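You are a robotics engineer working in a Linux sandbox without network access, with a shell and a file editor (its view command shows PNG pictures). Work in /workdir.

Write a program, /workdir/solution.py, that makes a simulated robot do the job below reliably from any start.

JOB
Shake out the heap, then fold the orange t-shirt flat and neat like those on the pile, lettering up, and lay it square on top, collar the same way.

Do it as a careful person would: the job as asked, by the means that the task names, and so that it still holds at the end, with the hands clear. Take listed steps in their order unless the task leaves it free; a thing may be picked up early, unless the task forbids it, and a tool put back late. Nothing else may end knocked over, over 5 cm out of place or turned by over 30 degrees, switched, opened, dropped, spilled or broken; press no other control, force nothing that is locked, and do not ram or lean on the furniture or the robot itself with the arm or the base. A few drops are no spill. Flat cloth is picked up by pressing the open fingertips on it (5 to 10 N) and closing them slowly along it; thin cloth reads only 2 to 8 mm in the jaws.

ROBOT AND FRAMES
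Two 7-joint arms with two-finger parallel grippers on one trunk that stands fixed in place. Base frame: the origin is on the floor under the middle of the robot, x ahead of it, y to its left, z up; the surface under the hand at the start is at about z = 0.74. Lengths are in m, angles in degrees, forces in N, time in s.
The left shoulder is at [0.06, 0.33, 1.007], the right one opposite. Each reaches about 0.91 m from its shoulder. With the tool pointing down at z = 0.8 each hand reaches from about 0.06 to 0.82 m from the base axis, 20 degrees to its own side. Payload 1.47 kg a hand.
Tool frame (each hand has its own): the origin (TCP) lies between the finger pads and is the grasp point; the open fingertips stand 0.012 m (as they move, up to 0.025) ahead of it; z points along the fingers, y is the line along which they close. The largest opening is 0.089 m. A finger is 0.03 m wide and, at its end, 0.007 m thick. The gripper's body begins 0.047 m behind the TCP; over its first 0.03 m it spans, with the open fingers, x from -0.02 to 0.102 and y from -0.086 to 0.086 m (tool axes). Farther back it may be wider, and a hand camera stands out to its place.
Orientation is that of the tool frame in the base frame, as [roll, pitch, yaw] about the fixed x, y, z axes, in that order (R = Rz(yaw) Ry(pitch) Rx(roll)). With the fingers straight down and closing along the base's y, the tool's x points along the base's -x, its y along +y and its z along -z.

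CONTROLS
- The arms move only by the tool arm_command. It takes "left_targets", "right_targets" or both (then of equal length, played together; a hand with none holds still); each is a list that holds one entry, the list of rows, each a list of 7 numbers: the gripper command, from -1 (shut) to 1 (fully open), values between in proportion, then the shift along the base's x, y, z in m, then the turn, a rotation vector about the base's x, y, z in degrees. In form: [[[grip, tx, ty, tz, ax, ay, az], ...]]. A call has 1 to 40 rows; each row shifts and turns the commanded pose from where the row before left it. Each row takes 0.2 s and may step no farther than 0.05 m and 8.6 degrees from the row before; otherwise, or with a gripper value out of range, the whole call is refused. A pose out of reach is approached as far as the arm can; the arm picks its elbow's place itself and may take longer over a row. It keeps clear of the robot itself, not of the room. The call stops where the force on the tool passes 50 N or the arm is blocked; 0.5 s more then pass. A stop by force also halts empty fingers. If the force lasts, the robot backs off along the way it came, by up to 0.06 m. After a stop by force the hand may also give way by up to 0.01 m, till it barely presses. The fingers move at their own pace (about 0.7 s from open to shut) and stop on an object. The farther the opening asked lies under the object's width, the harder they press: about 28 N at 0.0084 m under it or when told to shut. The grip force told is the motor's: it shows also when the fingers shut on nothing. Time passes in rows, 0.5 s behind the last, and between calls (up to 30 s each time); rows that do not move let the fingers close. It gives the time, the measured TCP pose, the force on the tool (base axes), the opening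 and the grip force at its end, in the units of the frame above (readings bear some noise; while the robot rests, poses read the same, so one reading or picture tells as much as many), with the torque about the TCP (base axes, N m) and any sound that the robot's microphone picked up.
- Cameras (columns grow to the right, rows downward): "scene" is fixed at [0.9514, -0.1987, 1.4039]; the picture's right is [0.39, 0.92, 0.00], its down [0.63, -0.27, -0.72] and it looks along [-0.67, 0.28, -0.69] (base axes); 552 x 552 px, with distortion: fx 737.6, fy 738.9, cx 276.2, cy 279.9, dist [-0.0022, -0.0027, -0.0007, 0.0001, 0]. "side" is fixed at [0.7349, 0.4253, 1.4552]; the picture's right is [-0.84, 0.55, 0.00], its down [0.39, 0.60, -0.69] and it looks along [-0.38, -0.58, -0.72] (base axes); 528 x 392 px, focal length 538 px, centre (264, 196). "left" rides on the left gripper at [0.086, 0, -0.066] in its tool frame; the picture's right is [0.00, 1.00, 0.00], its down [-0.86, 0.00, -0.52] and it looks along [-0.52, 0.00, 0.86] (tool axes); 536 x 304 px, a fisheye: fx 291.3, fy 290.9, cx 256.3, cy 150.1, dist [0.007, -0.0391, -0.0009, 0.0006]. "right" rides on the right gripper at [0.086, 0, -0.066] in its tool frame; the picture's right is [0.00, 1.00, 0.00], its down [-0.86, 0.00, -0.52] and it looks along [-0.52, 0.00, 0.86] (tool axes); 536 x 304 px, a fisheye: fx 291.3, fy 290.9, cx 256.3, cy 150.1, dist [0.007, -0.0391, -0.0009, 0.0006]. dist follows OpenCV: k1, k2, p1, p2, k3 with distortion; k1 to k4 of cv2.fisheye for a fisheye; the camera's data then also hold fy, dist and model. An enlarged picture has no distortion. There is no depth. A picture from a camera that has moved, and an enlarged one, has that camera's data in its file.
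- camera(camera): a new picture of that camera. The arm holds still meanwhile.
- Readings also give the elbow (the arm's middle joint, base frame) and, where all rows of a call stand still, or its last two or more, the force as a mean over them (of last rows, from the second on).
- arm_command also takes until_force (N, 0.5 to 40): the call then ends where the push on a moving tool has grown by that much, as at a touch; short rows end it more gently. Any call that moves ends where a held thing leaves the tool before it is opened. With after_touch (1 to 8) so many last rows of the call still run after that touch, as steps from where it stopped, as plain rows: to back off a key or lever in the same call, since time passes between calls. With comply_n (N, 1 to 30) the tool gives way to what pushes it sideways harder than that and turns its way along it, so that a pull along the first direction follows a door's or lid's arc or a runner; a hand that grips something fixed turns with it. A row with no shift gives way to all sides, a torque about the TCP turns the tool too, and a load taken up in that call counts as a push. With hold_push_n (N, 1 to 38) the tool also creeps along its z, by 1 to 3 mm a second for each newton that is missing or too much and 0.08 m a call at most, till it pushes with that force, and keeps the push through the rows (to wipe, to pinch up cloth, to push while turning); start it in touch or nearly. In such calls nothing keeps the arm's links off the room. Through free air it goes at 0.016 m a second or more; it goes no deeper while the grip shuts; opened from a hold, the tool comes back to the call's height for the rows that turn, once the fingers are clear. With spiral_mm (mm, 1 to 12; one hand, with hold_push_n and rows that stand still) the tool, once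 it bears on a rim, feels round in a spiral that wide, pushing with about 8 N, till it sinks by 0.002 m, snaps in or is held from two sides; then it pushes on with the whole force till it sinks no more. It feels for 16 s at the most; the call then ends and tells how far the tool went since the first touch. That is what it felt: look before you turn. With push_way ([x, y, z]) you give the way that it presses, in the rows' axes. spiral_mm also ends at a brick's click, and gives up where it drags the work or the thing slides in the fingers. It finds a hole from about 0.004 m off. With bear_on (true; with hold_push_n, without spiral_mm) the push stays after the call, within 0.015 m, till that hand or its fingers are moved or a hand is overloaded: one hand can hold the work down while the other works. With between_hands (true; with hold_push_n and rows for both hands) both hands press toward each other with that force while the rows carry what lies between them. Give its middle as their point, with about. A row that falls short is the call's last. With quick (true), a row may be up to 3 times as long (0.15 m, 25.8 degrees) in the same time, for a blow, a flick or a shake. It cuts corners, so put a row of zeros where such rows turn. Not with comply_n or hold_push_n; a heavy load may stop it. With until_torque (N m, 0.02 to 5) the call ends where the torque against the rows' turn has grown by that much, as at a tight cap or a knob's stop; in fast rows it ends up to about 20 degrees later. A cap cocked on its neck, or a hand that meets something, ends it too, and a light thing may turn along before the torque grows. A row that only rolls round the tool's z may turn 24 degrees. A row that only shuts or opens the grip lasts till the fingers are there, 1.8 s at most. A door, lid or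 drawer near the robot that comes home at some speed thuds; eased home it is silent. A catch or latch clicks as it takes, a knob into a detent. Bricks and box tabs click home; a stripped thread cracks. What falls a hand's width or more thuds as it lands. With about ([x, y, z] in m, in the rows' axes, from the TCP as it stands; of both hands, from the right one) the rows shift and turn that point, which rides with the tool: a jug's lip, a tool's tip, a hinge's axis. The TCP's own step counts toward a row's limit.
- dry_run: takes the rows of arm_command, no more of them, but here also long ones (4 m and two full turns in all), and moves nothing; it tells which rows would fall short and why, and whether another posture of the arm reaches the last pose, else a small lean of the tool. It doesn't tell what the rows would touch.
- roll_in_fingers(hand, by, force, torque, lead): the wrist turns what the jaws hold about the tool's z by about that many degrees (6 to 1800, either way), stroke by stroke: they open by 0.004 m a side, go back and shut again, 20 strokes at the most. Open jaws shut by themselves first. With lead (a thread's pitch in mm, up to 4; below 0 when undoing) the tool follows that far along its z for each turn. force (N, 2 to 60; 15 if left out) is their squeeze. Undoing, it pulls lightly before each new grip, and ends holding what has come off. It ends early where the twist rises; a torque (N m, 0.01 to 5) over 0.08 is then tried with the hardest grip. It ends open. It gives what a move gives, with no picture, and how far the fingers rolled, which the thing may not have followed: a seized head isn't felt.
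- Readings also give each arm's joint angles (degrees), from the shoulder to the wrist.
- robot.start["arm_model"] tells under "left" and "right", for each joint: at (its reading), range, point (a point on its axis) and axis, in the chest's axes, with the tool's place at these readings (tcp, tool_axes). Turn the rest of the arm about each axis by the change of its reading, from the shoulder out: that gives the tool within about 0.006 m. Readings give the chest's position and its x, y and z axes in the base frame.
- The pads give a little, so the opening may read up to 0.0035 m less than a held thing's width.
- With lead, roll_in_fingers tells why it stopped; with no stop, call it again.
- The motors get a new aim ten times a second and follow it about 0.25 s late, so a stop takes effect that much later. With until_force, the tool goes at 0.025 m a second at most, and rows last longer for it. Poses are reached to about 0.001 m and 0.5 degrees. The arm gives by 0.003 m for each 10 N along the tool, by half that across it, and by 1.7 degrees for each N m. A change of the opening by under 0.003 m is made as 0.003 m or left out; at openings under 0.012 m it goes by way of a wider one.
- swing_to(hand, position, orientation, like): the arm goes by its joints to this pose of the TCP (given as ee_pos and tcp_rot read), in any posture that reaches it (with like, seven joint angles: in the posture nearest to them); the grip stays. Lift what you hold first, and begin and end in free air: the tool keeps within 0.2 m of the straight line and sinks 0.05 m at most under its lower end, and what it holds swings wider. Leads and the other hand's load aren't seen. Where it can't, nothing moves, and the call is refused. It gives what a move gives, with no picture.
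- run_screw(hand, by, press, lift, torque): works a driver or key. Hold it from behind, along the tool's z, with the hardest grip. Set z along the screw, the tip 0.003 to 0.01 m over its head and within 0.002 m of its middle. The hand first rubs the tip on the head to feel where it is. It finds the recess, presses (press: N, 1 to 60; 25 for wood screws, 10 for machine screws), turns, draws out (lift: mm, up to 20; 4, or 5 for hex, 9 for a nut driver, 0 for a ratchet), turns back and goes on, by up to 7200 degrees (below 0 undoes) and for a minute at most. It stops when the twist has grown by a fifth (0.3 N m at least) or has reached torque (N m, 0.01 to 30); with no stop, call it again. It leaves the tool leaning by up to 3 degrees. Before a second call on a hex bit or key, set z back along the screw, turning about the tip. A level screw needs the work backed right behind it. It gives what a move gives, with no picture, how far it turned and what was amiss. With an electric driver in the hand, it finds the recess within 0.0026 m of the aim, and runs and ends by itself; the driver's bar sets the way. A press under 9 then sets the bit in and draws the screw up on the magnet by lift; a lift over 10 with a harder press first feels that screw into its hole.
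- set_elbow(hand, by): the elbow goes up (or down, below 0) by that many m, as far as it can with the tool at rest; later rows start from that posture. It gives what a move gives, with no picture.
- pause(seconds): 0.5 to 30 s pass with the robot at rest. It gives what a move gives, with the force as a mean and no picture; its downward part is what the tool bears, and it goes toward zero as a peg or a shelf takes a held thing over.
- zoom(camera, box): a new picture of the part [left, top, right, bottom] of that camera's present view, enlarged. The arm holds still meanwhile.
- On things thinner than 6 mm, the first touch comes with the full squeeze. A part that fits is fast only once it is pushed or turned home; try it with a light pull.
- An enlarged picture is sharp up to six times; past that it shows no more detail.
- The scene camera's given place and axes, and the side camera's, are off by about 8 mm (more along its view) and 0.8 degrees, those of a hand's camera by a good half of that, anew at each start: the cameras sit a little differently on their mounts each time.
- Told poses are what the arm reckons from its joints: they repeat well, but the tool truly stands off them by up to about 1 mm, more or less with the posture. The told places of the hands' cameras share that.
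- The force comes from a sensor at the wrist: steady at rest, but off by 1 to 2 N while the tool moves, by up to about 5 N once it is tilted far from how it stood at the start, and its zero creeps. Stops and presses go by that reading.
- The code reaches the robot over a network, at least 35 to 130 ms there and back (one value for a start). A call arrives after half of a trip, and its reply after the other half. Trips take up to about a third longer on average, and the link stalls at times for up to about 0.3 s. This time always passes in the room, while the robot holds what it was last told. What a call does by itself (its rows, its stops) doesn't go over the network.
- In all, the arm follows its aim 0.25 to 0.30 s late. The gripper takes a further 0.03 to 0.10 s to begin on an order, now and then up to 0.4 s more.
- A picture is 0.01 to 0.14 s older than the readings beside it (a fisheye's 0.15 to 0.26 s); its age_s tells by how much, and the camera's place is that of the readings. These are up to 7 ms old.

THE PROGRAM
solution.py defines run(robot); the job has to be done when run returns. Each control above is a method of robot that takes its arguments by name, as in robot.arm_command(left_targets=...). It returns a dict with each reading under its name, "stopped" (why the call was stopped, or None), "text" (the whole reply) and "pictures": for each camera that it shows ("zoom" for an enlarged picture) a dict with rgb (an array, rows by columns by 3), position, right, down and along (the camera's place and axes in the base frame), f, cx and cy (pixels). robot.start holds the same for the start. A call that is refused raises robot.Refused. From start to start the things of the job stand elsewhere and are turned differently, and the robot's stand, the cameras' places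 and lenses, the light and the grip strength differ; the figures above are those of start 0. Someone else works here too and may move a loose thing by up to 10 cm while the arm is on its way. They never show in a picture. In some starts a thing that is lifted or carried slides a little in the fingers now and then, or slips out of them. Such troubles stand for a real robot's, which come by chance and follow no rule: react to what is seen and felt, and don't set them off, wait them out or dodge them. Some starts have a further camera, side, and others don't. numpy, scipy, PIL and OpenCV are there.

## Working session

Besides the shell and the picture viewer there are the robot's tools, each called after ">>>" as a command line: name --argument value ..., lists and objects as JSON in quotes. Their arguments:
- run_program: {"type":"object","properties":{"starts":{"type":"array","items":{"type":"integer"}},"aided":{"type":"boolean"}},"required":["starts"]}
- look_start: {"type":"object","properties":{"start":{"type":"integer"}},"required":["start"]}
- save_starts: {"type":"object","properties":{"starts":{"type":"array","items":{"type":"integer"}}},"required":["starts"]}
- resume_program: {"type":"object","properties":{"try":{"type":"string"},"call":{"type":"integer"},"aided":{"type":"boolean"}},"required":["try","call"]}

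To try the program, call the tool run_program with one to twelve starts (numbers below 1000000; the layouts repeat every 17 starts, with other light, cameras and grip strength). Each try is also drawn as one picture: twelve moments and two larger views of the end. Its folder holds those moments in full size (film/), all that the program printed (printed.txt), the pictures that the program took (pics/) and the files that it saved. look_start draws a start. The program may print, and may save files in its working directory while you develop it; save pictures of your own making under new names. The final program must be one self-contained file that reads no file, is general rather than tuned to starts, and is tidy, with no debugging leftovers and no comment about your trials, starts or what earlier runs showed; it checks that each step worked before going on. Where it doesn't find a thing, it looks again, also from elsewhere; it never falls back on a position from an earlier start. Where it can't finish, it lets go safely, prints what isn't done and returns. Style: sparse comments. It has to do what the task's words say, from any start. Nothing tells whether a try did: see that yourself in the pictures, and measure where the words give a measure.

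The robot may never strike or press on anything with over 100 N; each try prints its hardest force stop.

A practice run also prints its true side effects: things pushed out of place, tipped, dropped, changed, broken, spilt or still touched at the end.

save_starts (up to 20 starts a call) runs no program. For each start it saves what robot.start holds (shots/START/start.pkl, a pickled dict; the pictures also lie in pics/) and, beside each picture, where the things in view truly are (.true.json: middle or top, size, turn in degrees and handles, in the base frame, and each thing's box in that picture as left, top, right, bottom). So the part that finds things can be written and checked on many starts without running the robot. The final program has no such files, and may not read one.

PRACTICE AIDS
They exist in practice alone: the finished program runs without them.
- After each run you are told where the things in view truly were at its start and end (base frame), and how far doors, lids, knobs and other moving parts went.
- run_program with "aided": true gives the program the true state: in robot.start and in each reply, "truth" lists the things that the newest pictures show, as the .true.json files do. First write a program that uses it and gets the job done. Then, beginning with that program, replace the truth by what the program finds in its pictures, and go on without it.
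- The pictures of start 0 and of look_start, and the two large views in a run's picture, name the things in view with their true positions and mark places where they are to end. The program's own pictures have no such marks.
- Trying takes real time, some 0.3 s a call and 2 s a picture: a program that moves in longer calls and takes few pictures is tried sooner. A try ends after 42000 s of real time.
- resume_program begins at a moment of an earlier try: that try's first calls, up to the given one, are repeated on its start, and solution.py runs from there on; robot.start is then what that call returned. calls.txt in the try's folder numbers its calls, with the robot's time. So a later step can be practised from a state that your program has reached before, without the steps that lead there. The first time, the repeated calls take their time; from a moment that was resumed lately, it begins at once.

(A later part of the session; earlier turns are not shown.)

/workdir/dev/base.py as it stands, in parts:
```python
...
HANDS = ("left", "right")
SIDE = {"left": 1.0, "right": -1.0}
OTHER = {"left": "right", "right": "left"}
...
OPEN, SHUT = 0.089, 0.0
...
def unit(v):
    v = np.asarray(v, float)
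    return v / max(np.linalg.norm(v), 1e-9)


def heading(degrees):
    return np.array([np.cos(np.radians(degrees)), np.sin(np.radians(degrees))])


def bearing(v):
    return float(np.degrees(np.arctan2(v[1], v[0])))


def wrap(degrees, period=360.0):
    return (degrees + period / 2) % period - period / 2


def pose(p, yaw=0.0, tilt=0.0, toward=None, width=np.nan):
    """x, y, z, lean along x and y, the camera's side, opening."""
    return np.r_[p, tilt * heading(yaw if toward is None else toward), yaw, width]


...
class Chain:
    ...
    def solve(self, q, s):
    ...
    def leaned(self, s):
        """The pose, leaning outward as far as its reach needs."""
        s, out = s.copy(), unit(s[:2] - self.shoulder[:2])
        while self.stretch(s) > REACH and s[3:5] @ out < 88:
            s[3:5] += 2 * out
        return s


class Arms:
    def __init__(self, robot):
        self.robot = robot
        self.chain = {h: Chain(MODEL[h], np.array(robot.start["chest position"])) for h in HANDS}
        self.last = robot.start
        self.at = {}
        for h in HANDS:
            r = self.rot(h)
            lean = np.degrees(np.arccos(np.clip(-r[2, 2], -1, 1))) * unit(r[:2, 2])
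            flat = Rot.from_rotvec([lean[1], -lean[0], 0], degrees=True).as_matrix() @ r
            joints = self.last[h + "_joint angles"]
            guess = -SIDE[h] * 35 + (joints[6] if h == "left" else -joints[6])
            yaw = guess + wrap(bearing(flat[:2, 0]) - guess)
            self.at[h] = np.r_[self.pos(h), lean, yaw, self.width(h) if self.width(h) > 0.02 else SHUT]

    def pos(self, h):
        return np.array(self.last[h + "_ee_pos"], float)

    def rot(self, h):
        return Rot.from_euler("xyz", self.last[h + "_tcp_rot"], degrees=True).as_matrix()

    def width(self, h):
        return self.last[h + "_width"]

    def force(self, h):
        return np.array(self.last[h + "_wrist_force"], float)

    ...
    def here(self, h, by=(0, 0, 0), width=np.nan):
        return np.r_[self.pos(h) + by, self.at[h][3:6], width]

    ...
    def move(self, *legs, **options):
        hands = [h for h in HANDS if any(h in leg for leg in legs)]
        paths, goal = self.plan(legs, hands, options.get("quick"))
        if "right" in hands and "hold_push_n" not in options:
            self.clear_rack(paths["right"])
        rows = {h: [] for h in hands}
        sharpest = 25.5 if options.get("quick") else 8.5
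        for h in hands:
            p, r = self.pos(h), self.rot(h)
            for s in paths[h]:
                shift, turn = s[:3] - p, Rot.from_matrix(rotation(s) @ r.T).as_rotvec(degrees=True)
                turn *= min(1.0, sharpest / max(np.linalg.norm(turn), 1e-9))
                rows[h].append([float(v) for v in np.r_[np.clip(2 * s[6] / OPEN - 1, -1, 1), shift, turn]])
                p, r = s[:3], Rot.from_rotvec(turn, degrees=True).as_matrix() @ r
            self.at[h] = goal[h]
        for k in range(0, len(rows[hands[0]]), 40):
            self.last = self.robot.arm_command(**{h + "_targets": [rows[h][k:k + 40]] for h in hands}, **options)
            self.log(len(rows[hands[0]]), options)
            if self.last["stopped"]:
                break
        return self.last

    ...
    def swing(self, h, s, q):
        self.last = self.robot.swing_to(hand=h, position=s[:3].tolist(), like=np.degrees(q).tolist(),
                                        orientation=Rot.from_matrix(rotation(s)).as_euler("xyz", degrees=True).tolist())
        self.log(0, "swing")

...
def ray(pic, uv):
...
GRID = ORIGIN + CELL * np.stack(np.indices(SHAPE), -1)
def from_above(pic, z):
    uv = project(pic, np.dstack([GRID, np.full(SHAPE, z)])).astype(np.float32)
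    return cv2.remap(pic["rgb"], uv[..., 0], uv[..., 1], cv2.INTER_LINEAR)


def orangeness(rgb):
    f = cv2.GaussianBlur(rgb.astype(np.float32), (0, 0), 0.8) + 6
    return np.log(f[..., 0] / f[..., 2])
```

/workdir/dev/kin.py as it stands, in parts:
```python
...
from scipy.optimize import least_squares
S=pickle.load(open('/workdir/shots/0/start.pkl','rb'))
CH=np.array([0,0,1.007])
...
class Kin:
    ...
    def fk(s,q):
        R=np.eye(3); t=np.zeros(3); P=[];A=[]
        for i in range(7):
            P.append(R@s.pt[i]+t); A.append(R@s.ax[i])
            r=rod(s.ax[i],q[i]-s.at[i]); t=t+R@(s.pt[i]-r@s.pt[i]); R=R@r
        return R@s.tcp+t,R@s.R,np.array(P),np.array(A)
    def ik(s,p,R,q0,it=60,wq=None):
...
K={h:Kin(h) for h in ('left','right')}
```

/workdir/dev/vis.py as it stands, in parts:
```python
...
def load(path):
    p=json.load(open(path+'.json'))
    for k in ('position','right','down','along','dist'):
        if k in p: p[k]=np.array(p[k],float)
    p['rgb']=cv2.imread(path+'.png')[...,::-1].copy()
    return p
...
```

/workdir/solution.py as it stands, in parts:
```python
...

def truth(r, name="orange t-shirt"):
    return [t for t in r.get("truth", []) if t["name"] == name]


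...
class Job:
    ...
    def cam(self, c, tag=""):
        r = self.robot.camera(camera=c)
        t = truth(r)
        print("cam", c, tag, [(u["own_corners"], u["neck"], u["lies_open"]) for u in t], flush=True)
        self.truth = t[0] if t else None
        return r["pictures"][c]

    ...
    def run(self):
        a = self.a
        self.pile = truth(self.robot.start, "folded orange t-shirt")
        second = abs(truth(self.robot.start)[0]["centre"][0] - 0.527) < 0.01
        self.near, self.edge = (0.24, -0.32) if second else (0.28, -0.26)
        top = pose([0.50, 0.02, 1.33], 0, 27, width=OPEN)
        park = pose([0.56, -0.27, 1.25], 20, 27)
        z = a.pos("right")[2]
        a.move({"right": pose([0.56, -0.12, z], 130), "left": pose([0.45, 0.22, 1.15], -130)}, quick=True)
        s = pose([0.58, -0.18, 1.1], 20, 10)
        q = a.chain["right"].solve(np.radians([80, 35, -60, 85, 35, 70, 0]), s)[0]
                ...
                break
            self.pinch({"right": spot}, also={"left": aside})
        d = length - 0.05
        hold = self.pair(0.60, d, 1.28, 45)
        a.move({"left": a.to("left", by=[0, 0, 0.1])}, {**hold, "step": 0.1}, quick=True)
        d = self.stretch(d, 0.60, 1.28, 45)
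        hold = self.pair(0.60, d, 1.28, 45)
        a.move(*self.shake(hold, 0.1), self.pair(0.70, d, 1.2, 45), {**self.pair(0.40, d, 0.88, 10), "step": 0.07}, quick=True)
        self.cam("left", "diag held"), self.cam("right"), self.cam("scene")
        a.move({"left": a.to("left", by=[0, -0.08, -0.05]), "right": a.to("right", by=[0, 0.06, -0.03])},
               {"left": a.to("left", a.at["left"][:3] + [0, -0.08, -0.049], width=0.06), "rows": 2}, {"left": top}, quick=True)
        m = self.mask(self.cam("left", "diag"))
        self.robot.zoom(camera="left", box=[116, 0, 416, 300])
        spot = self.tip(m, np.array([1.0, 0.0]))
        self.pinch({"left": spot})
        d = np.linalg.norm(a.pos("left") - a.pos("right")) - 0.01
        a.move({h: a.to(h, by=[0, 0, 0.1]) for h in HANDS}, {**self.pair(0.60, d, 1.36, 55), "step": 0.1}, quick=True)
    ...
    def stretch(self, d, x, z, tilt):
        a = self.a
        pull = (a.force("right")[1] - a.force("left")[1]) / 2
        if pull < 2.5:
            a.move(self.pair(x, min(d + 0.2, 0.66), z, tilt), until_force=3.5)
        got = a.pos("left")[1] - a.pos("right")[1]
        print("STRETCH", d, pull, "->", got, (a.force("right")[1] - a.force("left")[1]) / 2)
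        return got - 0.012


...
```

```bash
cd /workdir; cat > dev/e4.py <<'EOF'


import os
TABLE = 0.74
SHOULDER = {h: np.array([0.06, 0.33 * SIDE[h]]) for h in HANDS}
HANG = {"left": (0.67, 0.02), "right": (0.65, 0.06)}
TRAIL = {"left": (0.42, 0.24), "right": (0.52, -0.24)}
WATCH = {"left": pose([0.55, 0.24, 1.17], 118, 18, -62, OPEN), "right": pose([0.56, -0.16, 1.17], -122, 18, 58, OPEN)}
TOP = pose([0.52, 0.0, 1.33], 0, 29, width=OPEN)
PARK = pose([0.60, -0.30, 1.2], 10, 0, width=OPEN)


def truth(r, name="orange t-shirt"):
    return [t for t in r.get("truth", []) if t["name"] == name]


def tips_ahead(width):
    return 0.0265 - 1.6 * width ** 2


def stance(h, spot, yaw, width, lift=0.0):
    """The pose whose fingertips touch the table at a spot, both at once."""
    out = spot - SHOULDER[h]
    way = heading(yaw) * (1 if heading(yaw) @ out > 0 else -1)
    tilt = 0.0
    while tilt < 45 and np.linalg.norm(out - 0.27 * np.sin(np.radians(tilt)) * way) > 0.70:
        tilt += 3
    t = np.radians(tilt)
    back = tips_ahead(width) * np.sin(t) - 0.012 * np.cos(t) * (tilt > 0)
    return pose([*(spot - back * way), TABLE + tips_ahead(width) * np.cos(t) + 0.012 * np.sin(t) + lift], yaw, tilt, bearing(way), width)


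def facing(h, spot, closing, turn=0.0):
    """The yaw for a closing direction, kept clear of the wrist's limits also after a turn to come."""
    out = bearing(spot - SHOULDER[h])
    yaw = out + wrap(closing + 90 - out - turn / -2, 180) - turn / 2
    if np.linalg.norm(spot - SHOULDER[h]) > 0.72:
        yaw = out + np.clip(wrap(yaw - out, 180), -35, 35)
    return yaw


class Job:
    def __init__(self, robot):
        self.robot, self.a = robot, Arms(robot)
        self.n = int(os.getcwd().split("start")[-1]) if "start" in os.getcwd() else int(os.environ.get("N", 0))
        self.truth = None

    def cam(self, c, tag=""):
        r = self.robot.camera(camera=c)
        t = truth(r)
        print("cam", c, tag, [(u["own_corners"], u["neck"], u["lies_open"]) for u in t], flush=True)
        self.truth = t[0] if t else self.truth
        self.pile = (truth(r, "folded orange t-shirt") or [self.pile])[0]
        return r["pictures"][c]

    def mask(self, pic):
        m = orangeness(from_above(pic, 0.742)) > 0.6
        d = GRID - self.pile["centre"][:2]
        u = heading(self.pile["yaw"])
        m &= ~((abs(d @ u) < 0.135) & (abs(d @ [-u[1], u[0]]) < 0.15))
        m &= (GRID[..., 0] > self.near) & (GRID[..., 1] > self.edge) & (GRID[..., 0] < 1.0) & (GRID[..., 1] < 0.3)
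        m = ndimage.binary_opening(ndimage.binary_fill_holes(m), iterations=2)
        lab, n = ndimage.label(m)
        return lab == 1 + np.argmax(np.bincount(lab.ravel())[1:]) if n else m

    def tip(self, mask, way, inset=0.02):
        pts = GRID[mask]
        tip = pts[np.argmax(pts @ way)]
        return self.inside(mask, tip, inset)

    def inside(self, mask, tip, inset):
        pts = GRID[mask]
        far = np.linalg.norm(pts - tip, axis=1)
        way = unit(tip - pts[far < max(0.045, far.min() + 0.02)].mean(0))
        print("tip", tip, way)
        return tip - inset * way, bearing(way)

    def pinch(self, spots, also={}, width=0.045):
        a = self.a
        a.move({**also, **{h: stance(h, *s, width, 0.09) for h, s in spots.items()}}, {**{h: stance(h, *s, width, 0.005) for h, s in spots.items()}, "step": 0.045}, quick=True)
        for h in spots:
            self.cam(h, "before pinch")
        a.move({**{h: a.here(h) for h in spots}, "rows": 2}, {**{h: a.here(h, width=SHUT) for h in spots}, "rows": 4, "ramp": True}, hold_push_n=7)
        if any(a.width(h) > 0.02 for h in spots):
            a.move({h: a.here(h, width=SHUT) for h in spots}, hold_push_n=7)
        print("PINCH", {h: a.width(h) for h in spots})

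    def shake(self, at, size=0.12):
        if self.n // 2 % 2:
            d = np.r_[size, 0, 0.03, 0, 0, 0, 0]
        else:
            d = np.r_[0, 0, size, 0, 0, 0, 0]
        at = {h: self.a.chain[h].leaned(s) for h, s in at.items()}
        low = {h: s - d for h, s in at.items()}
        return [low, at, low, at]

    def hang_length(self, pic, hold):
        m = orangeness(pic["rgb"]) > 0.7
        v, u = np.nonzero(ndimage.binary_opening(m, iterations=1))
        d = ray(pic, np.stack([u, v], -1))
        to = hold[:2] - pic["position"][:2]
        p = pic["position"] + d * (to @ to / np.maximum(d[:, :2] @ to, 1e-3))[:, None]
        p = p[(np.linalg.norm(p[:, :2] - hold[:2], axis=1) < 0.12) & (p[:, 2] > 0.74)]
        return hold[2] - np.sort(p[:, 2])[5] if len(p) > 50 else 0.3

    def pair(self, x, d, z, yc=0.0):
        return {h: pose([x, yc + SIDE[h] * d / 2, z], self.yaw[h]) for h in HANDS}

    def raise_pair(self, d, z, yc):
        """From two pinches to a stretched, shaken hang."""
        a = self.a
        turn = wrap(90 - bearing(a.pos("left") - a.pos("right")))
        self.yaw = {h: a.at[h][5] + turn for h in HANDS}
        self.yaw = {h: np.clip(y, -SIDE[h] * 15 - 140, -SIDE[h] * 15 + 140) for h, y in self.yaw.items()}
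        mid, now = (a.pos("left") + a.pos("right")) / 2, np.linalg.norm(a.pos("left") - a.pos("right"))
        legs = [{h: a.here(h, [0, 0, 0.06]) for h in HANDS}]
        if abs(turn) > 40:
            centre, half = (mid + [0.6, yc, z]) / 2 + [0.03, 0, 0], np.r_[heading(90 - turn / 2), 0] * min(d, now) / 2
            legs.append({**{h: pose(centre + SIDE[h] * half, self.yaw[h] - turn / 2) for h in HANDS}, "step": 0.1})
        a.move(*legs, {**self.pair(0.63, d, z, yc), "step": 0.1}, quick=True)
        pull = (a.force("right")[1] - a.force("left")[1]) / 2
        if pull < 2.5:
            a.move(self.pair(0.63, min(d + 0.2, 0.68), z, yc), until_force=3.0)
        got = a.pos("left")[1] - a.pos("right")[1]
        print("STRETCH", d, pull, "->", got, (a.force("right")[1] - a.force("left")[1]) / 2)
        return got - 0.012

    def lay(self, d, length, yc, end, z):
        a = self.a
        self.a.move(*self.shake(self.pair(0.66, d, z, yc)), {**self.pair(0.66, d, z, yc), "rows": 1}, quick=True)
        self.cam("scene", "hanging")
        far = min(0.86, end + length + 0.12)
        legs = [{**self.pair(far, d, TABLE + length + 0.03, yc), "step": 0.1}]
        for k in np.array([0.88, 0.72, 0.5, 0.25, 0.06]):
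            extent = length * (0.6 * np.sqrt(1 - k * k) + 0.4 * (1 - k))
            x = min(far, end + length - extent + (far - end - length) * k ** 2)
            legs.append({**self.pair(x, d, TABLE + max(0.035, length * k), yc), "step": 0.12})
        a.move(*legs, quick=True)

    def let_go(self):
        a = self.a
        a.move({**{h: a.here(h, [-0.004, 0, 0.002], 0.04) for h in HANDS}, "rows": 2}, {h: a.here(h, [-0.015, 0, 0.05], 0.04) for h in HANDS},
               {h: a.here(h, [0.05, 0, 0.12], OPEN) for h in HANDS}, {"left": TOP, "right": PARK}, quick=True)

    def survey(self, tag):
        pic = self.cam("left", tag)
        self.robot.zoom(camera="left", box=[106, 0, 406, 300])
        return self.mask(pic)

    def run(self):
        a = self.a
        self.pile = (truth(self.robot.start, "folded orange t-shirt") or [None])[0]
        second = abs(truth(self.robot.start)[0]["centre"][0] - 0.527) < 0.01
        self.near, self.edge = (0.24, -0.32) if second else (0.28, -0.26)
        guard, a.clear_rack = a.clear_rack, lambda path: None
        a.move({"right": pose([0.58, -0.12, a.pos("right")[2]], 180), "left": pose([0.45, 0.22, 1.15], -130)}, quick=True)
        a.clear_rack = guard
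        s = pose([0.58, -0.18, 1.1], 20, 0)
        a.swing("right", s, a.chain["right"].solve(np.radians([80, 35, -60, 85, 35, 70, 0]), s)[0])
        a.at["right"][:6] = s[:6]
        a.move({"left": TOP, "right": PARK}, quick=True)
        m = self.survey("heap")
        pts = GRID[m]
        centre = pts.mean(0)
        spot, way = self.tip(m, unit(pts[np.argmax(np.linalg.norm(pts - centre, axis=1))] - centre), 0.02)
        h = "right"
        self.pinch({h: (spot, facing(h, spot, way + 90))}, {"left": WATCH["left"]})
        along = 90 * (self.n % 2)
        for k in range(4):
            o = OTHER[h]
            hang = {h: pose([*HANG[h], 1.40], -SIDE[h] * 25)}
            a.move({h: a.here(h, [0, 0, 0.05]), o: a.here(o, [0, 0, 0.002], OPEN)}, {h: a.here(h, [0, 0, 0.12])}, {**hang, o: WATCH[o], "step": 0.11}, *self.shake(hang), {**hang, "rows": 2}, quick=True)
            length = float(np.clip(self.hang_length(self.cam(o, "hang"), a.pos(h)), 0.28, 0.64))
            self.cam("scene")
            print("L", length, "true", 1.40 - min(c[2] for c in self.truth["own_corners"] + self.truth["corners"]), "held", a.pos(h), "width", a.width(h))
            a.move({h: pose([*HANG[h], TABLE + length + 0.0], -SIDE[h] * 25), "step": 0.1},
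                   {h: pose([*TRAIL[h], TABLE + length - 0.14], -SIDE[h] * 25), "step": 0.08}, quick=True)
            spot, way = self.tip(self.mask(self.cam(o, "trail")), unit(np.subtract(HANG[h], TRAIL[h])))
            self.cam("scene")
            self.pinch({o: (spot, facing(o, spot, way + 90 + along))})
            if k and length > 0.53 or k == 3:
                break
            h = o
        d = self.raise_pair(length - 0.08, 1.25, 0.02)
        a.move(*self.shake(self.pair(0.66, d, 1.25, 0.02)), self.pair(0.66, d, 1.25, 0.02), quick=True)
        self.cam("scene", "diag hang")
        a.move(self.pair(0.74, d, 1.13, 0.02), {**self.pair(0.60, d, 1.06, 0.02), "step": 0.08}, {**self.pair(0.44, d, 0.92, 0.02), "step": 0.08}, quick=True)
        self.cam("scene", "diag held")
        low = {"left": a.here("left", [-0.02, -0.10, -0.08]), "right": a.here("right", [0, 0.05, -0.04])}
        a.move(low, {"left": low["left"] + [0, 0, 0.002, 0, 0, 0, 0], "rows": 1}, {"left": np.r_[low["left"][:6], 0.06] + [0, 0, 0.01, 0, 0, 0, 0], "rows": 2}, {"left": TOP}, quick=True)
        spot, way = self.tip(self.survey("diag"), np.array([1.0, 0.0]))
        self.pinch({"left": (spot, facing("left", spot, way + 90, wrap(90 - bearing(spot - a.pos("right")[:2]))))})
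        yc = self.edge + 0.24
        d = self.raise_pair(np.linalg.norm(a.pos("left") - a.pos("right")) - 0.01, 1.33, yc)
        self.lay(d, 0.42 if d > 0.45 else 0.50, yc, self.near + 0.05, 1.33)
        self.let_go()
        m = self.survey("pair")
        for rnd in range(2):
            t = self.truth
            if t["lies_open"] < 0.55:
                print("not open enough")
                return
            c, neck = np.array(t["own_corners"])[:, :2], np.array(t["neck"][:2])
            hem = c[np.argsort(-np.linalg.norm(c - neck, axis=1))[:2]]
            axis = unit(neck - hem.mean(0))
            across = np.array([-axis[1], axis[0]])
            if rnd == 0:
                spots = [self.inside(m, p, 0.025)[0] for p in hem]
            else:
                pts = GRID[m]
                spots = []
                for s in (-1, 1):
                    col = pts[np.argsort(abs((pts - neck) @ across - s * 0.14))[:600]]
                    spots.append(col[np.argmax(col @ axis)] - 0.018 * axis)
            lean = np.sign(np.mean(spots, 0)[1] + 0.03) * 0.3
            spots.sort(key=lambda p: -(p[1] + lean * p[0]))
            line = bearing(spots[0] - spots[1])
            closing = line + (0, 90, 0)[self.n % 3]
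            print("SPOTS", spots, "closing", closing)
            self.pinch({h: (p, facing(h, p, closing, wrap(90 - line))) for h, p in zip(HANDS, spots)}, width=(0.045, 0.045, 0.03)[self.n % 3])
            yc = self.edge + 0.215
            d = self.raise_pair(np.linalg.norm(a.pos("left") - a.pos("right")) - 0.005, 1.33, yc)
            self.lay(d, 0.49, yc, self.near + 0.04, 1.33)
            self.let_go()
            m = self.survey("lay %d" % rnd)
            self.cam("scene")


def run(robot):
    Job(robot).run()
    print("\n" * 30)
EOF
cat > dev/mock.py <<'EOF'
"""Kinematic stand-in for the robot: checks row limits and reach, gives pictures of an orange patch."""
import pickle, sys, json, glob, os, numpy as np
sys.path.insert(0,'/workdir/dev')
from kin import *
class Refused(Exception): pass
class Mock:
    Refused=Refused
    def __init__(s,n):
        s.start=pickle.load(open(f'/workdir/shots/{n}/start.pkl','rb'))
        s.start['truth']=json.load(open(f'/workdir/shots/{n}/pics/000_left.true.json'))['things']
        s.q={h:np.radians(s.start[h+'_joint angles']) for h in K}; s.w={h:0.089 for h in K}; s.t=0
        s.first=s.housing(); s.worst=0
    def housing(s):
        x,R,P,A=K['right'].fk(s.q['right']); return (P[3]-0.12*A[3])
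    def reply(s,notes=()):
        r={'stopped':None,'clock':s.t,'text':'\n'.join(notes),'truth':s.start['truth'],'pictures':{}}
        for h in K:
            x,R,P,A=K[h].fk(s.q[h])
            r.update({h+'_ee_pos':x.round(4).tolist(),h+'_tcp_rot':Rot.from_matrix(R).as_euler('xyz',degrees=True).tolist(),h+'_width':s.w[h],h+'_wrist_force':[0,0,0],h+'_elbow':P[3].round(3).tolist(),h+'_joint angles':np.degrees(s.q[h]).tolist()})
        return r
    def arm_command(s,quick=False,**k):
        notes=[]; tcp={}
        for h in K:
            if h+'_targets' not in k: continue
            rows=np.array(k[h+'_targets'][0]); p,R,_,_=K[h].fk(s.q[h]); m=3 if quick else 1
            assert len(rows)<=40
            if 'until_force' in k: rows=rows[:1]
            for i,r in enumerate(rows):
                assert abs(r[0])<=1 and np.linalg.norm(r[1:4])<=0.05*m and np.linalg.norm(r[4:])<=8.6*m,(h,i,r)
                for j in range(4):
                    p=p+r[1:4]/4; R=Rot.from_rotvec(r[4:]/4,degrees=True).as_matrix()@R
                    q0=s.q[h]; s.q[h],e=K[h].ik(p,R,s.q[h])
                    if abs(s.q[h]-q0).max()>np.radians(14): notes.append(f'{h} row {i} fast joint {np.degrees(s.q[h]-q0).round()}')
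                if e>2e-3: notes.append(f'{h} row {i} short {e:.3f}')
                if h=='right' and s.housing()[1]<-0.448: notes.append(f'HOUSING row {i} {s.housing().round(3)} (start {s.first.round(3)})')
                if (np.minimum(s.q[h]-K[h].rng[:,0],K[h].rng[:,1]-s.q[h])<0.02).any(): notes.append(f'{h} row {i} at limit {np.degrees(s.q[h]).round()}')
                s.w[h]=max(0.004,(r[0]+1)*0.0445)
        s.t+=0.2*len(rows)+0.6
        return s.reply(notes)
    def swing_to(s,hand,position,orientation,like):
        q0=s.q[hand]; q1,e=K[hand].ik(np.array(position),Rot.from_euler('xyz',orientation,degrees=True).as_matrix(),np.radians(like)); s.t+=1.5
        notes=[]
        for k in np.linspace(0,1,8):
            s.q[hand]=q0+(q1-q0)*k
            if s.housing()[1]<-0.448: notes.append(f'HOUSING swing {k:.1f} {s.housing().round(3)}')
        return s.reply(notes)
    def camera(s,camera):
        s.t+=0.1
        return {'pictures':{camera:s.start['pictures'][camera]},'truth':s.start['truth']}
    def zoom(s,camera,box):
        s.t+=0.1
        return {'pictures':{'zoom':s.start['pictures'][camera]},'truth':s.start['truth']}
if __name__=='__main__':
    sys.path.insert(0,'/workdir'); import solution; os.environ['N']=sys.argv[1]; m=Mock(int(sys.argv[1]))
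    if len(sys.argv)>2: exec(open(sys.argv[2]).read())
    solution.run(m)
EOF
cat > dev/fake4.py <<'EOF'
J=solution.Job; G=solution.GRID
Ls=iter([0.40,0.50,0.59,0.6] if int(sys.argv[1])%2 else [0.45,0.59,0.6])
J.hang_length=lambda s,pic,hold: next(Ls)
oc=J.cam
def cam(s,c,tag=''):
    p=oc(s,c,tag); s.tag=tag
    s.truth=dict(s.truth)
    if tag=='pair':
        if int(sys.argv[1])%4<2: s.truth.update(own_corners=[[.72,-.2,.74],[.72,.16,.74],[.33,-.28,.74],[.33,.22,.74]],neck=[.3,-.02,.74],lies_open=.9)
        else: s.truth.update(own_corners=[[.36,.18,.74],[.72,.16,.74],[.33,-.22,.74],[.83,-.22,.74]],neck=[.56,-.27,.74],lies_open=.9)
    if tag.startswith('lay'): s.truth.update(own_corners=[[.32,-.22,.74],[.32,.14,.74],[.72,-.32,.74],[.72,.22,.74]],neck=[.78,-.04,.74],lies_open=.9)
    return p
J.cam=cam
def mask(s,pic):
    if s.tag=='heap': return np.linalg.norm((G-[.55,.03])*[1,1.2],axis=-1)<.12
    if s.tag=='trail': return np.linalg.norm(G-[.56,.02],axis=-1)<.04
    if s.tag=='diag': return np.linalg.norm(G-[.62,.1*(-1)**(int(sys.argv[1])//2)],axis=-1)<.1
    return (abs(G-[.555,-.04])<[.245,.2]).all(-1)
J.mask=mask
EOF
cat dev/base.py dev/e4.py > solution.py; for n in 0 1 2 3 15 14; do echo == $n; python3 dev/mock.py $n dev/fake4.py > /tmp/m$n.txt 2>&1; grep -n "TUCK\|!\|Error\|line " /tmp/m$n.txt | cut -c1-150 | head -40; grep "^\[" /tmp/m$n.txt | tail -1; done
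```

```text
== 0
32:TUCK -0.473 -> -0.358 [ 70.  32. -70.  51.  51.  52. -10.] z 1.4
131:TUCK -0.482 -> -0.389 [124.  36. -97. 160.  60.  42.   5.] z 0.775
140:    ! right row 6 fast joint [-11.  -8.  15.  -6.  -7.   2.   3.]
141:    ! right row 6 fast joint [-19.   5.  14.  -7.   5.   4.  -7.]
170:    ! left row 0 fast joint [  3.  -6.  -0.  14.  -3. -10.   1.]
172:TUCK -0.554 -> -0.335 [ 55.  26. -78.  52.  39.  84.  -5.] z 1.33
181:TUCK -0.486 -> -0.37 [128.  40. -96. 160.  63.  46. -23.] z 0.775
[01:31:04 t=71.7 rows=8 {'quick': True}] stop=None
== 1
32:TUCK -0.469 -> -0.342 [ 70.  32. -70.  51.  51.  52. -10.] z 1.4
151:TUCK -0.55 -> -0.339 [ 55.  25. -79.  54.  38.  83. -82.] z 1.33
192:    ! left row 0 fast joint [ -3.  -6.   0.  14.   3. -10.  -1.]
194:TUCK -0.554 -> -0.335 [ 55.  26. -78.  53.  39.  83. -95.] z 1.33
[01:31:06 t=80.7 rows=9 {'quick': True}] stop=None
== 2
29:    ! right row 8 fast joint [16. -7. -7. 13. -8. -6.  1.]
30:    ! right row 8 fast joint [ 18.  -7. -10.  10. -11.  -5.   5.]
31:    ! right row 8 fast joint [ 30.  -5. -22.   9. -13.  -4.   8.]
32:    ! right row 8 fast joint [ 17.   7. -18.   7.   9.  -1.  -4.]
33:    ! right row 9 fast joint [-14.  -9.  17.  -6. -13.   0.   7.]
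34:    ! right row 9 fast joint [-34.   6.  27.  -8.  13.   4.  -9.]
35:    ! right row 9 fast joint [-17.   7.   9. -10.  12.   5.  -6.]
36:    ! right row 9 fast joint [-15.   8.   6. -13.   8.   6.  -2.]
37:    ! right row 10 fast joint [15. -7. -7. 13. -8. -6.  2.]
38:    ! right row 10 fast joint [ 17.  -7.  -9.  10. -12.  -5.   6.]
39:    ! right row 10 fast joint [ 38.  -8. -29.   9. -18.  -4.  11.]
40:    ! right row 10 fast joint [ 12.  10. -16.   6.  16.  -0.  -8.]
41:    ! right row 11 fast joint [-13. -10.  17.  -6. -15.   0.   7.]
42:    ! right row 11 fast joint [-37.   7.  29.  -9.  16.   4. -10.]
43:    ! right row 11 fast joint [-17.   7.   9. -10.  12.   5.  -6.]
44:    ! right row 11 fast joint [-15.   8.   6. -13.   9.   6.  -2.]
48:TUCK -0.463 -> -0.384 [ 70.  31. -67.  51.  48.  51.  -9.] z 1.4
107:    ! left row 0 fast joint [  7. -10.  -0.  16.  -6.  -8.   2.]
108:    ! left row 3 fast joint [ -7.  11.  -1. -14.   9.   6.  -3.]
109:    ! right row 0 fast joint [ 17.  -4. -10.  13.  -5.  -6.  -1.]
110:    ! right row 0 fast joint [ 16.  -2. -12.  10.  -3.  -5.  -0.]
111:    ! right row 1 fast joint [-13.  -5.  15.  -8.  -4.   0.   3.]
112:    ! right row 1 fast joint [-19.   2.  16. -11.   2.   3.   1.]
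113:    ! right row 1 fast joint [-18.   6.  10. -15.   7.   6.   0.]
114:    ! right row 2 fast joint [18. -7. -9. 15. -8. -6.  0.]
115:    ! right row 2 fast joint [ 22.  -6. -14.  11.  -8.  -5.   2.]
116:    ! right row 2 fast joint [ 20.   3. -20.   9.   1.  -1.  -2.]
117:    ! right row 3 fast joint [-19. -10.  26.  -8. -10.  -1.   7.]
118:    ! right row 3 fast joint [-26.   9.  17. -11.  11.   5.  -5.]
119:    ! right row 3 fast joint [-17.   9.   7. -15.  10.   7.  -2.]
142:TUCK -0.458 -> -0.389 [ 117.   30. -104.  138.   36.   56.   59.] z 0.88
156:TUCK -0.511 -> -0.358 [ 57.  24. -76.  51.  35.  89.   2.] z 1.33
165:    ! right row 0 fast joint [ 23.  -7. -12.  14. -10.  -8.   2.]
166:    ! right row 0 fast joint [ 28.  -2. -23.  10.  -5.  -5.   2.]
167:    ! right row 0 fast joint [ 10.   7. -14.   8.   7.  -1.  -4.]
168:    ! right row 1 fast joint [-11.  -9.  17.  -8. -10.  -1.   6.]
169:    ! right row 1 fast joint [-35.   2.  31. -11.   4.   3.  -1.]
170:    ! right row 1 fast joint [-21.  10.   8. -15.  13.   7.  -3.]
171:    ! right row 2 fast joint [ 21. -10.  -9.  15. -12.  -7.   3.]
172:    ! right row 2 fast joint [ 40.  -6. -32.  11.  -9.  -4.   4.]
[01:31:08 t=75.9 rows=11 {'quick': True}] stop=None
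== 3
29:    ! right row 8 fast joint [16. -7. -7. 13. -8. -6.  1.]
30:    ! right row 8 fast joint [ 18.  -7. -10.  10. -11.  -5.   5.]
31:    ! right row 8 fast joint [ 30.  -5. -23.   9. -13.  -4.   8.]
32:    ! right row 8 fast joint [ 17.   7. -18.   7.   9.  -1.  -4.]
33:    ! right row 9 fast joint [-14.  -9.  17.  -6. -13.   0.   7.]
34:    ! right row 9 fast joint [-34.   6.  27.  -8.  13.   4.  -9.]
35:    ! right row 9 fast joint [-17.   7.   9. -10.  12.   5.  -6.]
36:    ! right row 9 fast joint [-15.   8.   6. -13.   8.   6.  -2.]
37:    ! right row 10 fast joint [15. -7. -7. 13. -8. -6.  2.]
38:    ! right row 10 fast joint [ 17.  -7.  -9.  10. -12.  -5.   6.]
39:    ! right row 10 fast joint [ 38.  -8. -29.   9. -18.  -4.  11.]
40:    ! right row 10 fast joint [ 12.  10. -16.   6.  16.  -0.  -8.]
41:    ! right row 11 fast joint [-13. -10.  17.  -6. -15.   0.   7.]
42:    ! right row 11 fast joint [-37.   7.  29.  -9.  16.   4. -10.]
43:    ! right row 11 fast joint [-17.   7.   9. -10.  12.   5.  -6.]
44:    ! right row 11 fast joint [-15.   8.   6. -13.   9.   6.  -2.]
48:TUCK -0.457 -> -0.371 [ 70.  31. -67.  51.  48.  51.  -9.] z 1.4
98:    ! right row 9 fast joint [16. -6. -7. 13. -7. -6.  0.]
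99:    ! right row 9 fast joint [ 17.  -5. -10.  10.  -7.  -5.   3.]
100:    ! right row 9 fast joint [ 20.  -2. -15.   8.  -5.  -3.   3.]
101:    ! right row 9 fast joint [ 15.   3. -14.   7.   2.  -1.  -0.]
102:    ! right row 10 fast joint [-13.  -5.  14.  -6.  -6.   0.   3.]
103:    ! right row 10 fast joint [-23.  -0.  21.  -8.   0.   2.  -1.]
104:    ! right row 10 fast joint [-18.   6.  11. -10.   9.   5.  -4.]
105:    ! right row 10 fast joint [-16.   7.   7. -13.   8.   6.  -1.]
106:    ! right row 11 fast joint [16. -7. -7. 13. -8. -6.  1.]
107:    ! right row 11 fast joint [ 18.  -7. -10.  10. -10.  -5.   5.]
108:    ! right row 11 fast joint [ 28.  -5. -22.   9. -12.  -4.   7.]
109:    ! right row 11 fast joint [ 17.   6. -18.   7.   8.  -1.  -3.]
110:    ! right row 12 fast joint [-14.  -9.  17.  -6. -13.   0.   6.]
111:    ! right row 12 fast joint [-34.   5.  28.  -8.  11.   3.  -7.]
112:    ! right row 12 fast joint [-17.   7.   9. -10.  12.   5.  -6.]
113:    ! right row 12 fast joint [-15.   8.   6. -13.   9.   6.  -2.]
143:TUCK -0.525 -> -0.361 [ 48.  27. -73.  55.  33.  96. -44.] z 1.25
152:    ! left row 0 fast joint [ -1. -10.   0.  15.   1.  -7.  -0.]
153:    ! right row 0 fast joint [18. -7. -9. 14. -8. -8.  1.]
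154:    ! right row 0 fast joint [ 25.  -7. -16.  11.  -8.  -6.   4.]
155:    ! right row 0 fast joint [ 17.   6. -20.   8.   5.  -2.  -4.]
156:    ! right row 1 fast joint [-21. -11.  30.  -8. -13.  -1.   8.]
157:    ! right row 1 fast joint [-26.  12.  14. -11.  15.   6.  -7.]
[01:31:11 t=87.5 rows=11 {'quick': True}] stop=None
== 15
29:    ! right row 8 fast joint [16. -7. -7. 13. -8. -6.  1.]
30:    ! right row 8 fast joint [ 18.  -7. -10.  10. -11.  -5.   5.]
31:    ! right row 8 fast joint [ 30.  -5. -23.   9. -13.  -4.   8.]
32:    ! right row 8 fast joint [ 17.   7. -18.   7.   9.  -1.  -4.]
33:    ! right row 9 fast joint [-14.  -9.  17.  -6. -13.   0.   7.]
34:    ! right row 9 fast joint [-34.   6.  28.  -8.  13.   4.  -9.]
35:    ! right row 9 fast joint [-17.   7.   9. -10.  12.   5.  -6.]
36:    ! right row 9 fast joint [-15.   8.   6. -13.   8.   6.  -2.]
37:    ! right row 10 fast joint [15. -7. -7. 13. -8. -6.  2.]
38:    ! right row 10 fast joint [ 17.  -7.  -9.  10. -12.  -5.   6.]
39:    ! right row 10 fast joint [ 38.  -8. -29.   9. -18.  -4.  11.]
40:    ! right row 10 fast joint [ 12.  10. -16.   6.  16.  -0.  -8.]
41:    ! right row 11 fast joint [-13. -10.  17.  -6. -15.   0.   7.]
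42:    ! right row 11 fast joint [-37.   7.  29.  -9.  16.   4. -10.]
43:    ! right row 11 fast joint [-17.   7.   9. -10.  12.   5.  -6.]
44:    ! right row 11 fast joint [-15.   8.   6. -13.   9.   6.  -2.]
48:TUCK -0.456 -> -0.371 [ 70.  31. -67.  51.  48.  51.  -9.] z 1.4
74:    ! left row 10 fast joint [ -7.  10.  -3. -10.  16.   4.  -9.]
75:    ! left row 11 fast joint [ 13. -10.  -3.  10. -17.  -4.   9.]
76:    ! left row 11 fast joint [  5. -10.   4.   8. -19.  -0.  12.]
77:    ! left row 12 fast joint [  1.  11. -12.  -7.  22.   0. -14.]
78:    ! left row 12 fast joint [-15.  12.   2. -11.  22.   5. -12.]
79:    ! left row 12 fast joint [-16.   9.   6. -14.  12.   7.  -4.]
104:    ! right row 9 fast joint [16. -6. -7. 13. -7. -6.  0.]
105:    ! right row 9 fast joint [ 17.  -5. -10.  10.  -7.  -5.   3.]
106:    ! right row 9 fast joint [ 20.  -2. -15.   8.  -5.  -3.   3.]
107:    ! right row 9 fast joint [ 15.   3. -14.   7.   2.  -1.  -0.]
108:    ! right row 10 fast joint [-13.  -5.  14.  -6.  -6.   0.   3.]
109:    ! right row 10 fast joint [-23.  -0.  21.  -8.   0.   2.  -1.]
110:    ! right row 10 fast joint [-18.   6.  11. -10.   9.   5.  -4.]
111:    ! right row 10 fast joint [-16.   7.   7. -13.   8.   6.  -1.]
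112:    ! right row 11 fast joint [16. -7. -7. 13. -8. -6.  1.]
113:    ! right row 11 fast joint [ 18.  -7. -10.  10. -10.  -5.   5.]
114:    ! right row 11 fast joint [ 28.  -5. -22.   9. -12.  -4.   7.]
115:    ! right row 11 fast joint [ 17.   6. -18.   7.   8.  -1.  -3.]
116:    ! right row 12 fast joint [-14.  -9.  17.  -6. -13.   0.   6.]
117:    ! right row 12 fast joint [-34.   5.  28.  -8.  11.   3.  -7.]
118:    ! right row 12 fast joint [-17.   7.   9. -10.  12.   5.  -6.]
119:    ! right row 12 fast joint [-15.   8.   6. -13.   9.   6.  -2.]
149:TUCK -0.525 -> -0.361 [ 48.  27. -73.  55.  33.  96. -44.] z 1.25
[01:31:13 t=87.5 rows=11 {'quick': True}] stop=None
== 14
5:    ! HOUSING row 0 [ 0.135 -0.464  1.289] (start [ 0.106 -0.528  1.256])
30:    ! right row 8 fast joint [16. -7. -7. 13. -8. -6.  1.]
31:    ! right row 8 fast joint [ 18.  -7. -10.  10. -11.  -5.   5.]
32:    ! right row 8 fast joint [ 30.  -5. -23.   9. -13.  -4.   8.]
33:    ! right row 8 fast joint [ 17.   7. -18.   7.   9.  -1.  -4.]
34:    ! right row 9 fast joint [-14.  -9.  17.  -6. -13.   0.   7.]
35:    ! right row 9 fast joint [-34.   6.  27.  -8.  13.   4.  -9.]
36:    ! right row 9 fast joint [-17.   7.   9. -10.  12.   5.  -6.]
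37:    ! right row 9 fast joint [-15.   8.   6. -13.   8.   6.  -2.]
38:    ! right row 10 fast joint [15. -7. -7. 13. -8. -6.  2.]
39:    ! right row 10 fast joint [ 17.  -7.  -9.  10. -12.  -5.   6.]
40:    ! right row 10 fast joint [ 38.  -8. -29.   9. -18.  -4.  11.]
41:    ! right row 10 fast joint [ 12.  10. -16.   6.  16.  -0.  -8.]
42:    ! right row 11 fast joint [-13. -10.  17.  -6. -15.   0.   7.]
43:    ! right row 11 fast joint [-37.   7.  29.  -9.  16.   4. -10.]
44:    ! right row 11 fast joint [-17.   7.   9. -10.  12.   5.  -6.]
45:    ! right row 11 fast joint [-15.   8.   6. -13.   9.   6.  -2.]
49:TUCK -0.463 -> -0.385 [ 70.  31. -67.  51.  48.  51.  -9.] z 1.4
108:    ! left row 0 fast joint [  8. -11.  -1.  16.  -7.  -8.   3.]
109:    ! left row 1 fast joint [ -7.  10.  -1. -14.   9.   6.  -3.]
110:    ! left row 2 fast joint [  9. -10.  -1.  14.  -8.  -6.   3.]
111:    ! left row 3 fast joint [ -9.  11.  -0. -14.  10.   6.  -4.]
112:    ! right row 0 fast joint [ 17.  -4. -10.  13.  -5.  -6.  -1.]
113:    ! right row 0 fast joint [ 16.  -2. -12.  10.  -3.  -5.  -0.]
114:    ! right row 1 fast joint [-13.  -5.  15.  -8.  -4.   0.   3.]
115:    ! right row 1 fast joint [-19.   2.  16. -11.   2.   3.   1.]
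116:    ! right row 1 fast joint [-18.   6.  10. -15.   7.   6.   0.]
117:    ! right row 2 fast joint [18. -7. -9. 15. -8. -6.  0.]
118:    ! right row 2 fast joint [ 22.  -6. -14.  11.  -8.  -5.   2.]
119:    ! right row 2 fast joint [ 20.   3. -20.   9.   1.  -1.  -2.]
120:    ! right row 3 fast joint [-19. -10.  26.  -8. -10.  -1.   7.]
121:    ! right row 3 fast joint [-26.   9.  17. -11.  11.   5.  -5.]
122:    ! right row 3 fast joint [-17.   9.   7. -15.  10.   7.  -2.]
145:TUCK -0.473 -> -0.373 [ 113.   38. -102.  137.   44.   61.   53.] z 0.88
159:TUCK -0.53 -> -0.368 [ 58.  22. -81.  55.  34.  88.  -4.] z 1.33
168:    ! left row 0 fast joint [ 6. -9.  0. 15. -6. -7.  3.]
169:    ! right row 0 fast joint [ 25.  -6. -15.  13.  -9.  -7.   2.]
170:    ! right row 0 fast joint [ 21.   3. -21.  10.   2.  -3.  -2.]
171:    ! right row 1 fast joint [-27.  -6.  32.  -9.  -7.   1.   5.]
172:    ! right row 1 fast joint [-24.  10.  11. -14.  14.   7.  -4.]
[01:31:15 t=77.6 rows=11 {'quick': True}] stop=None
```

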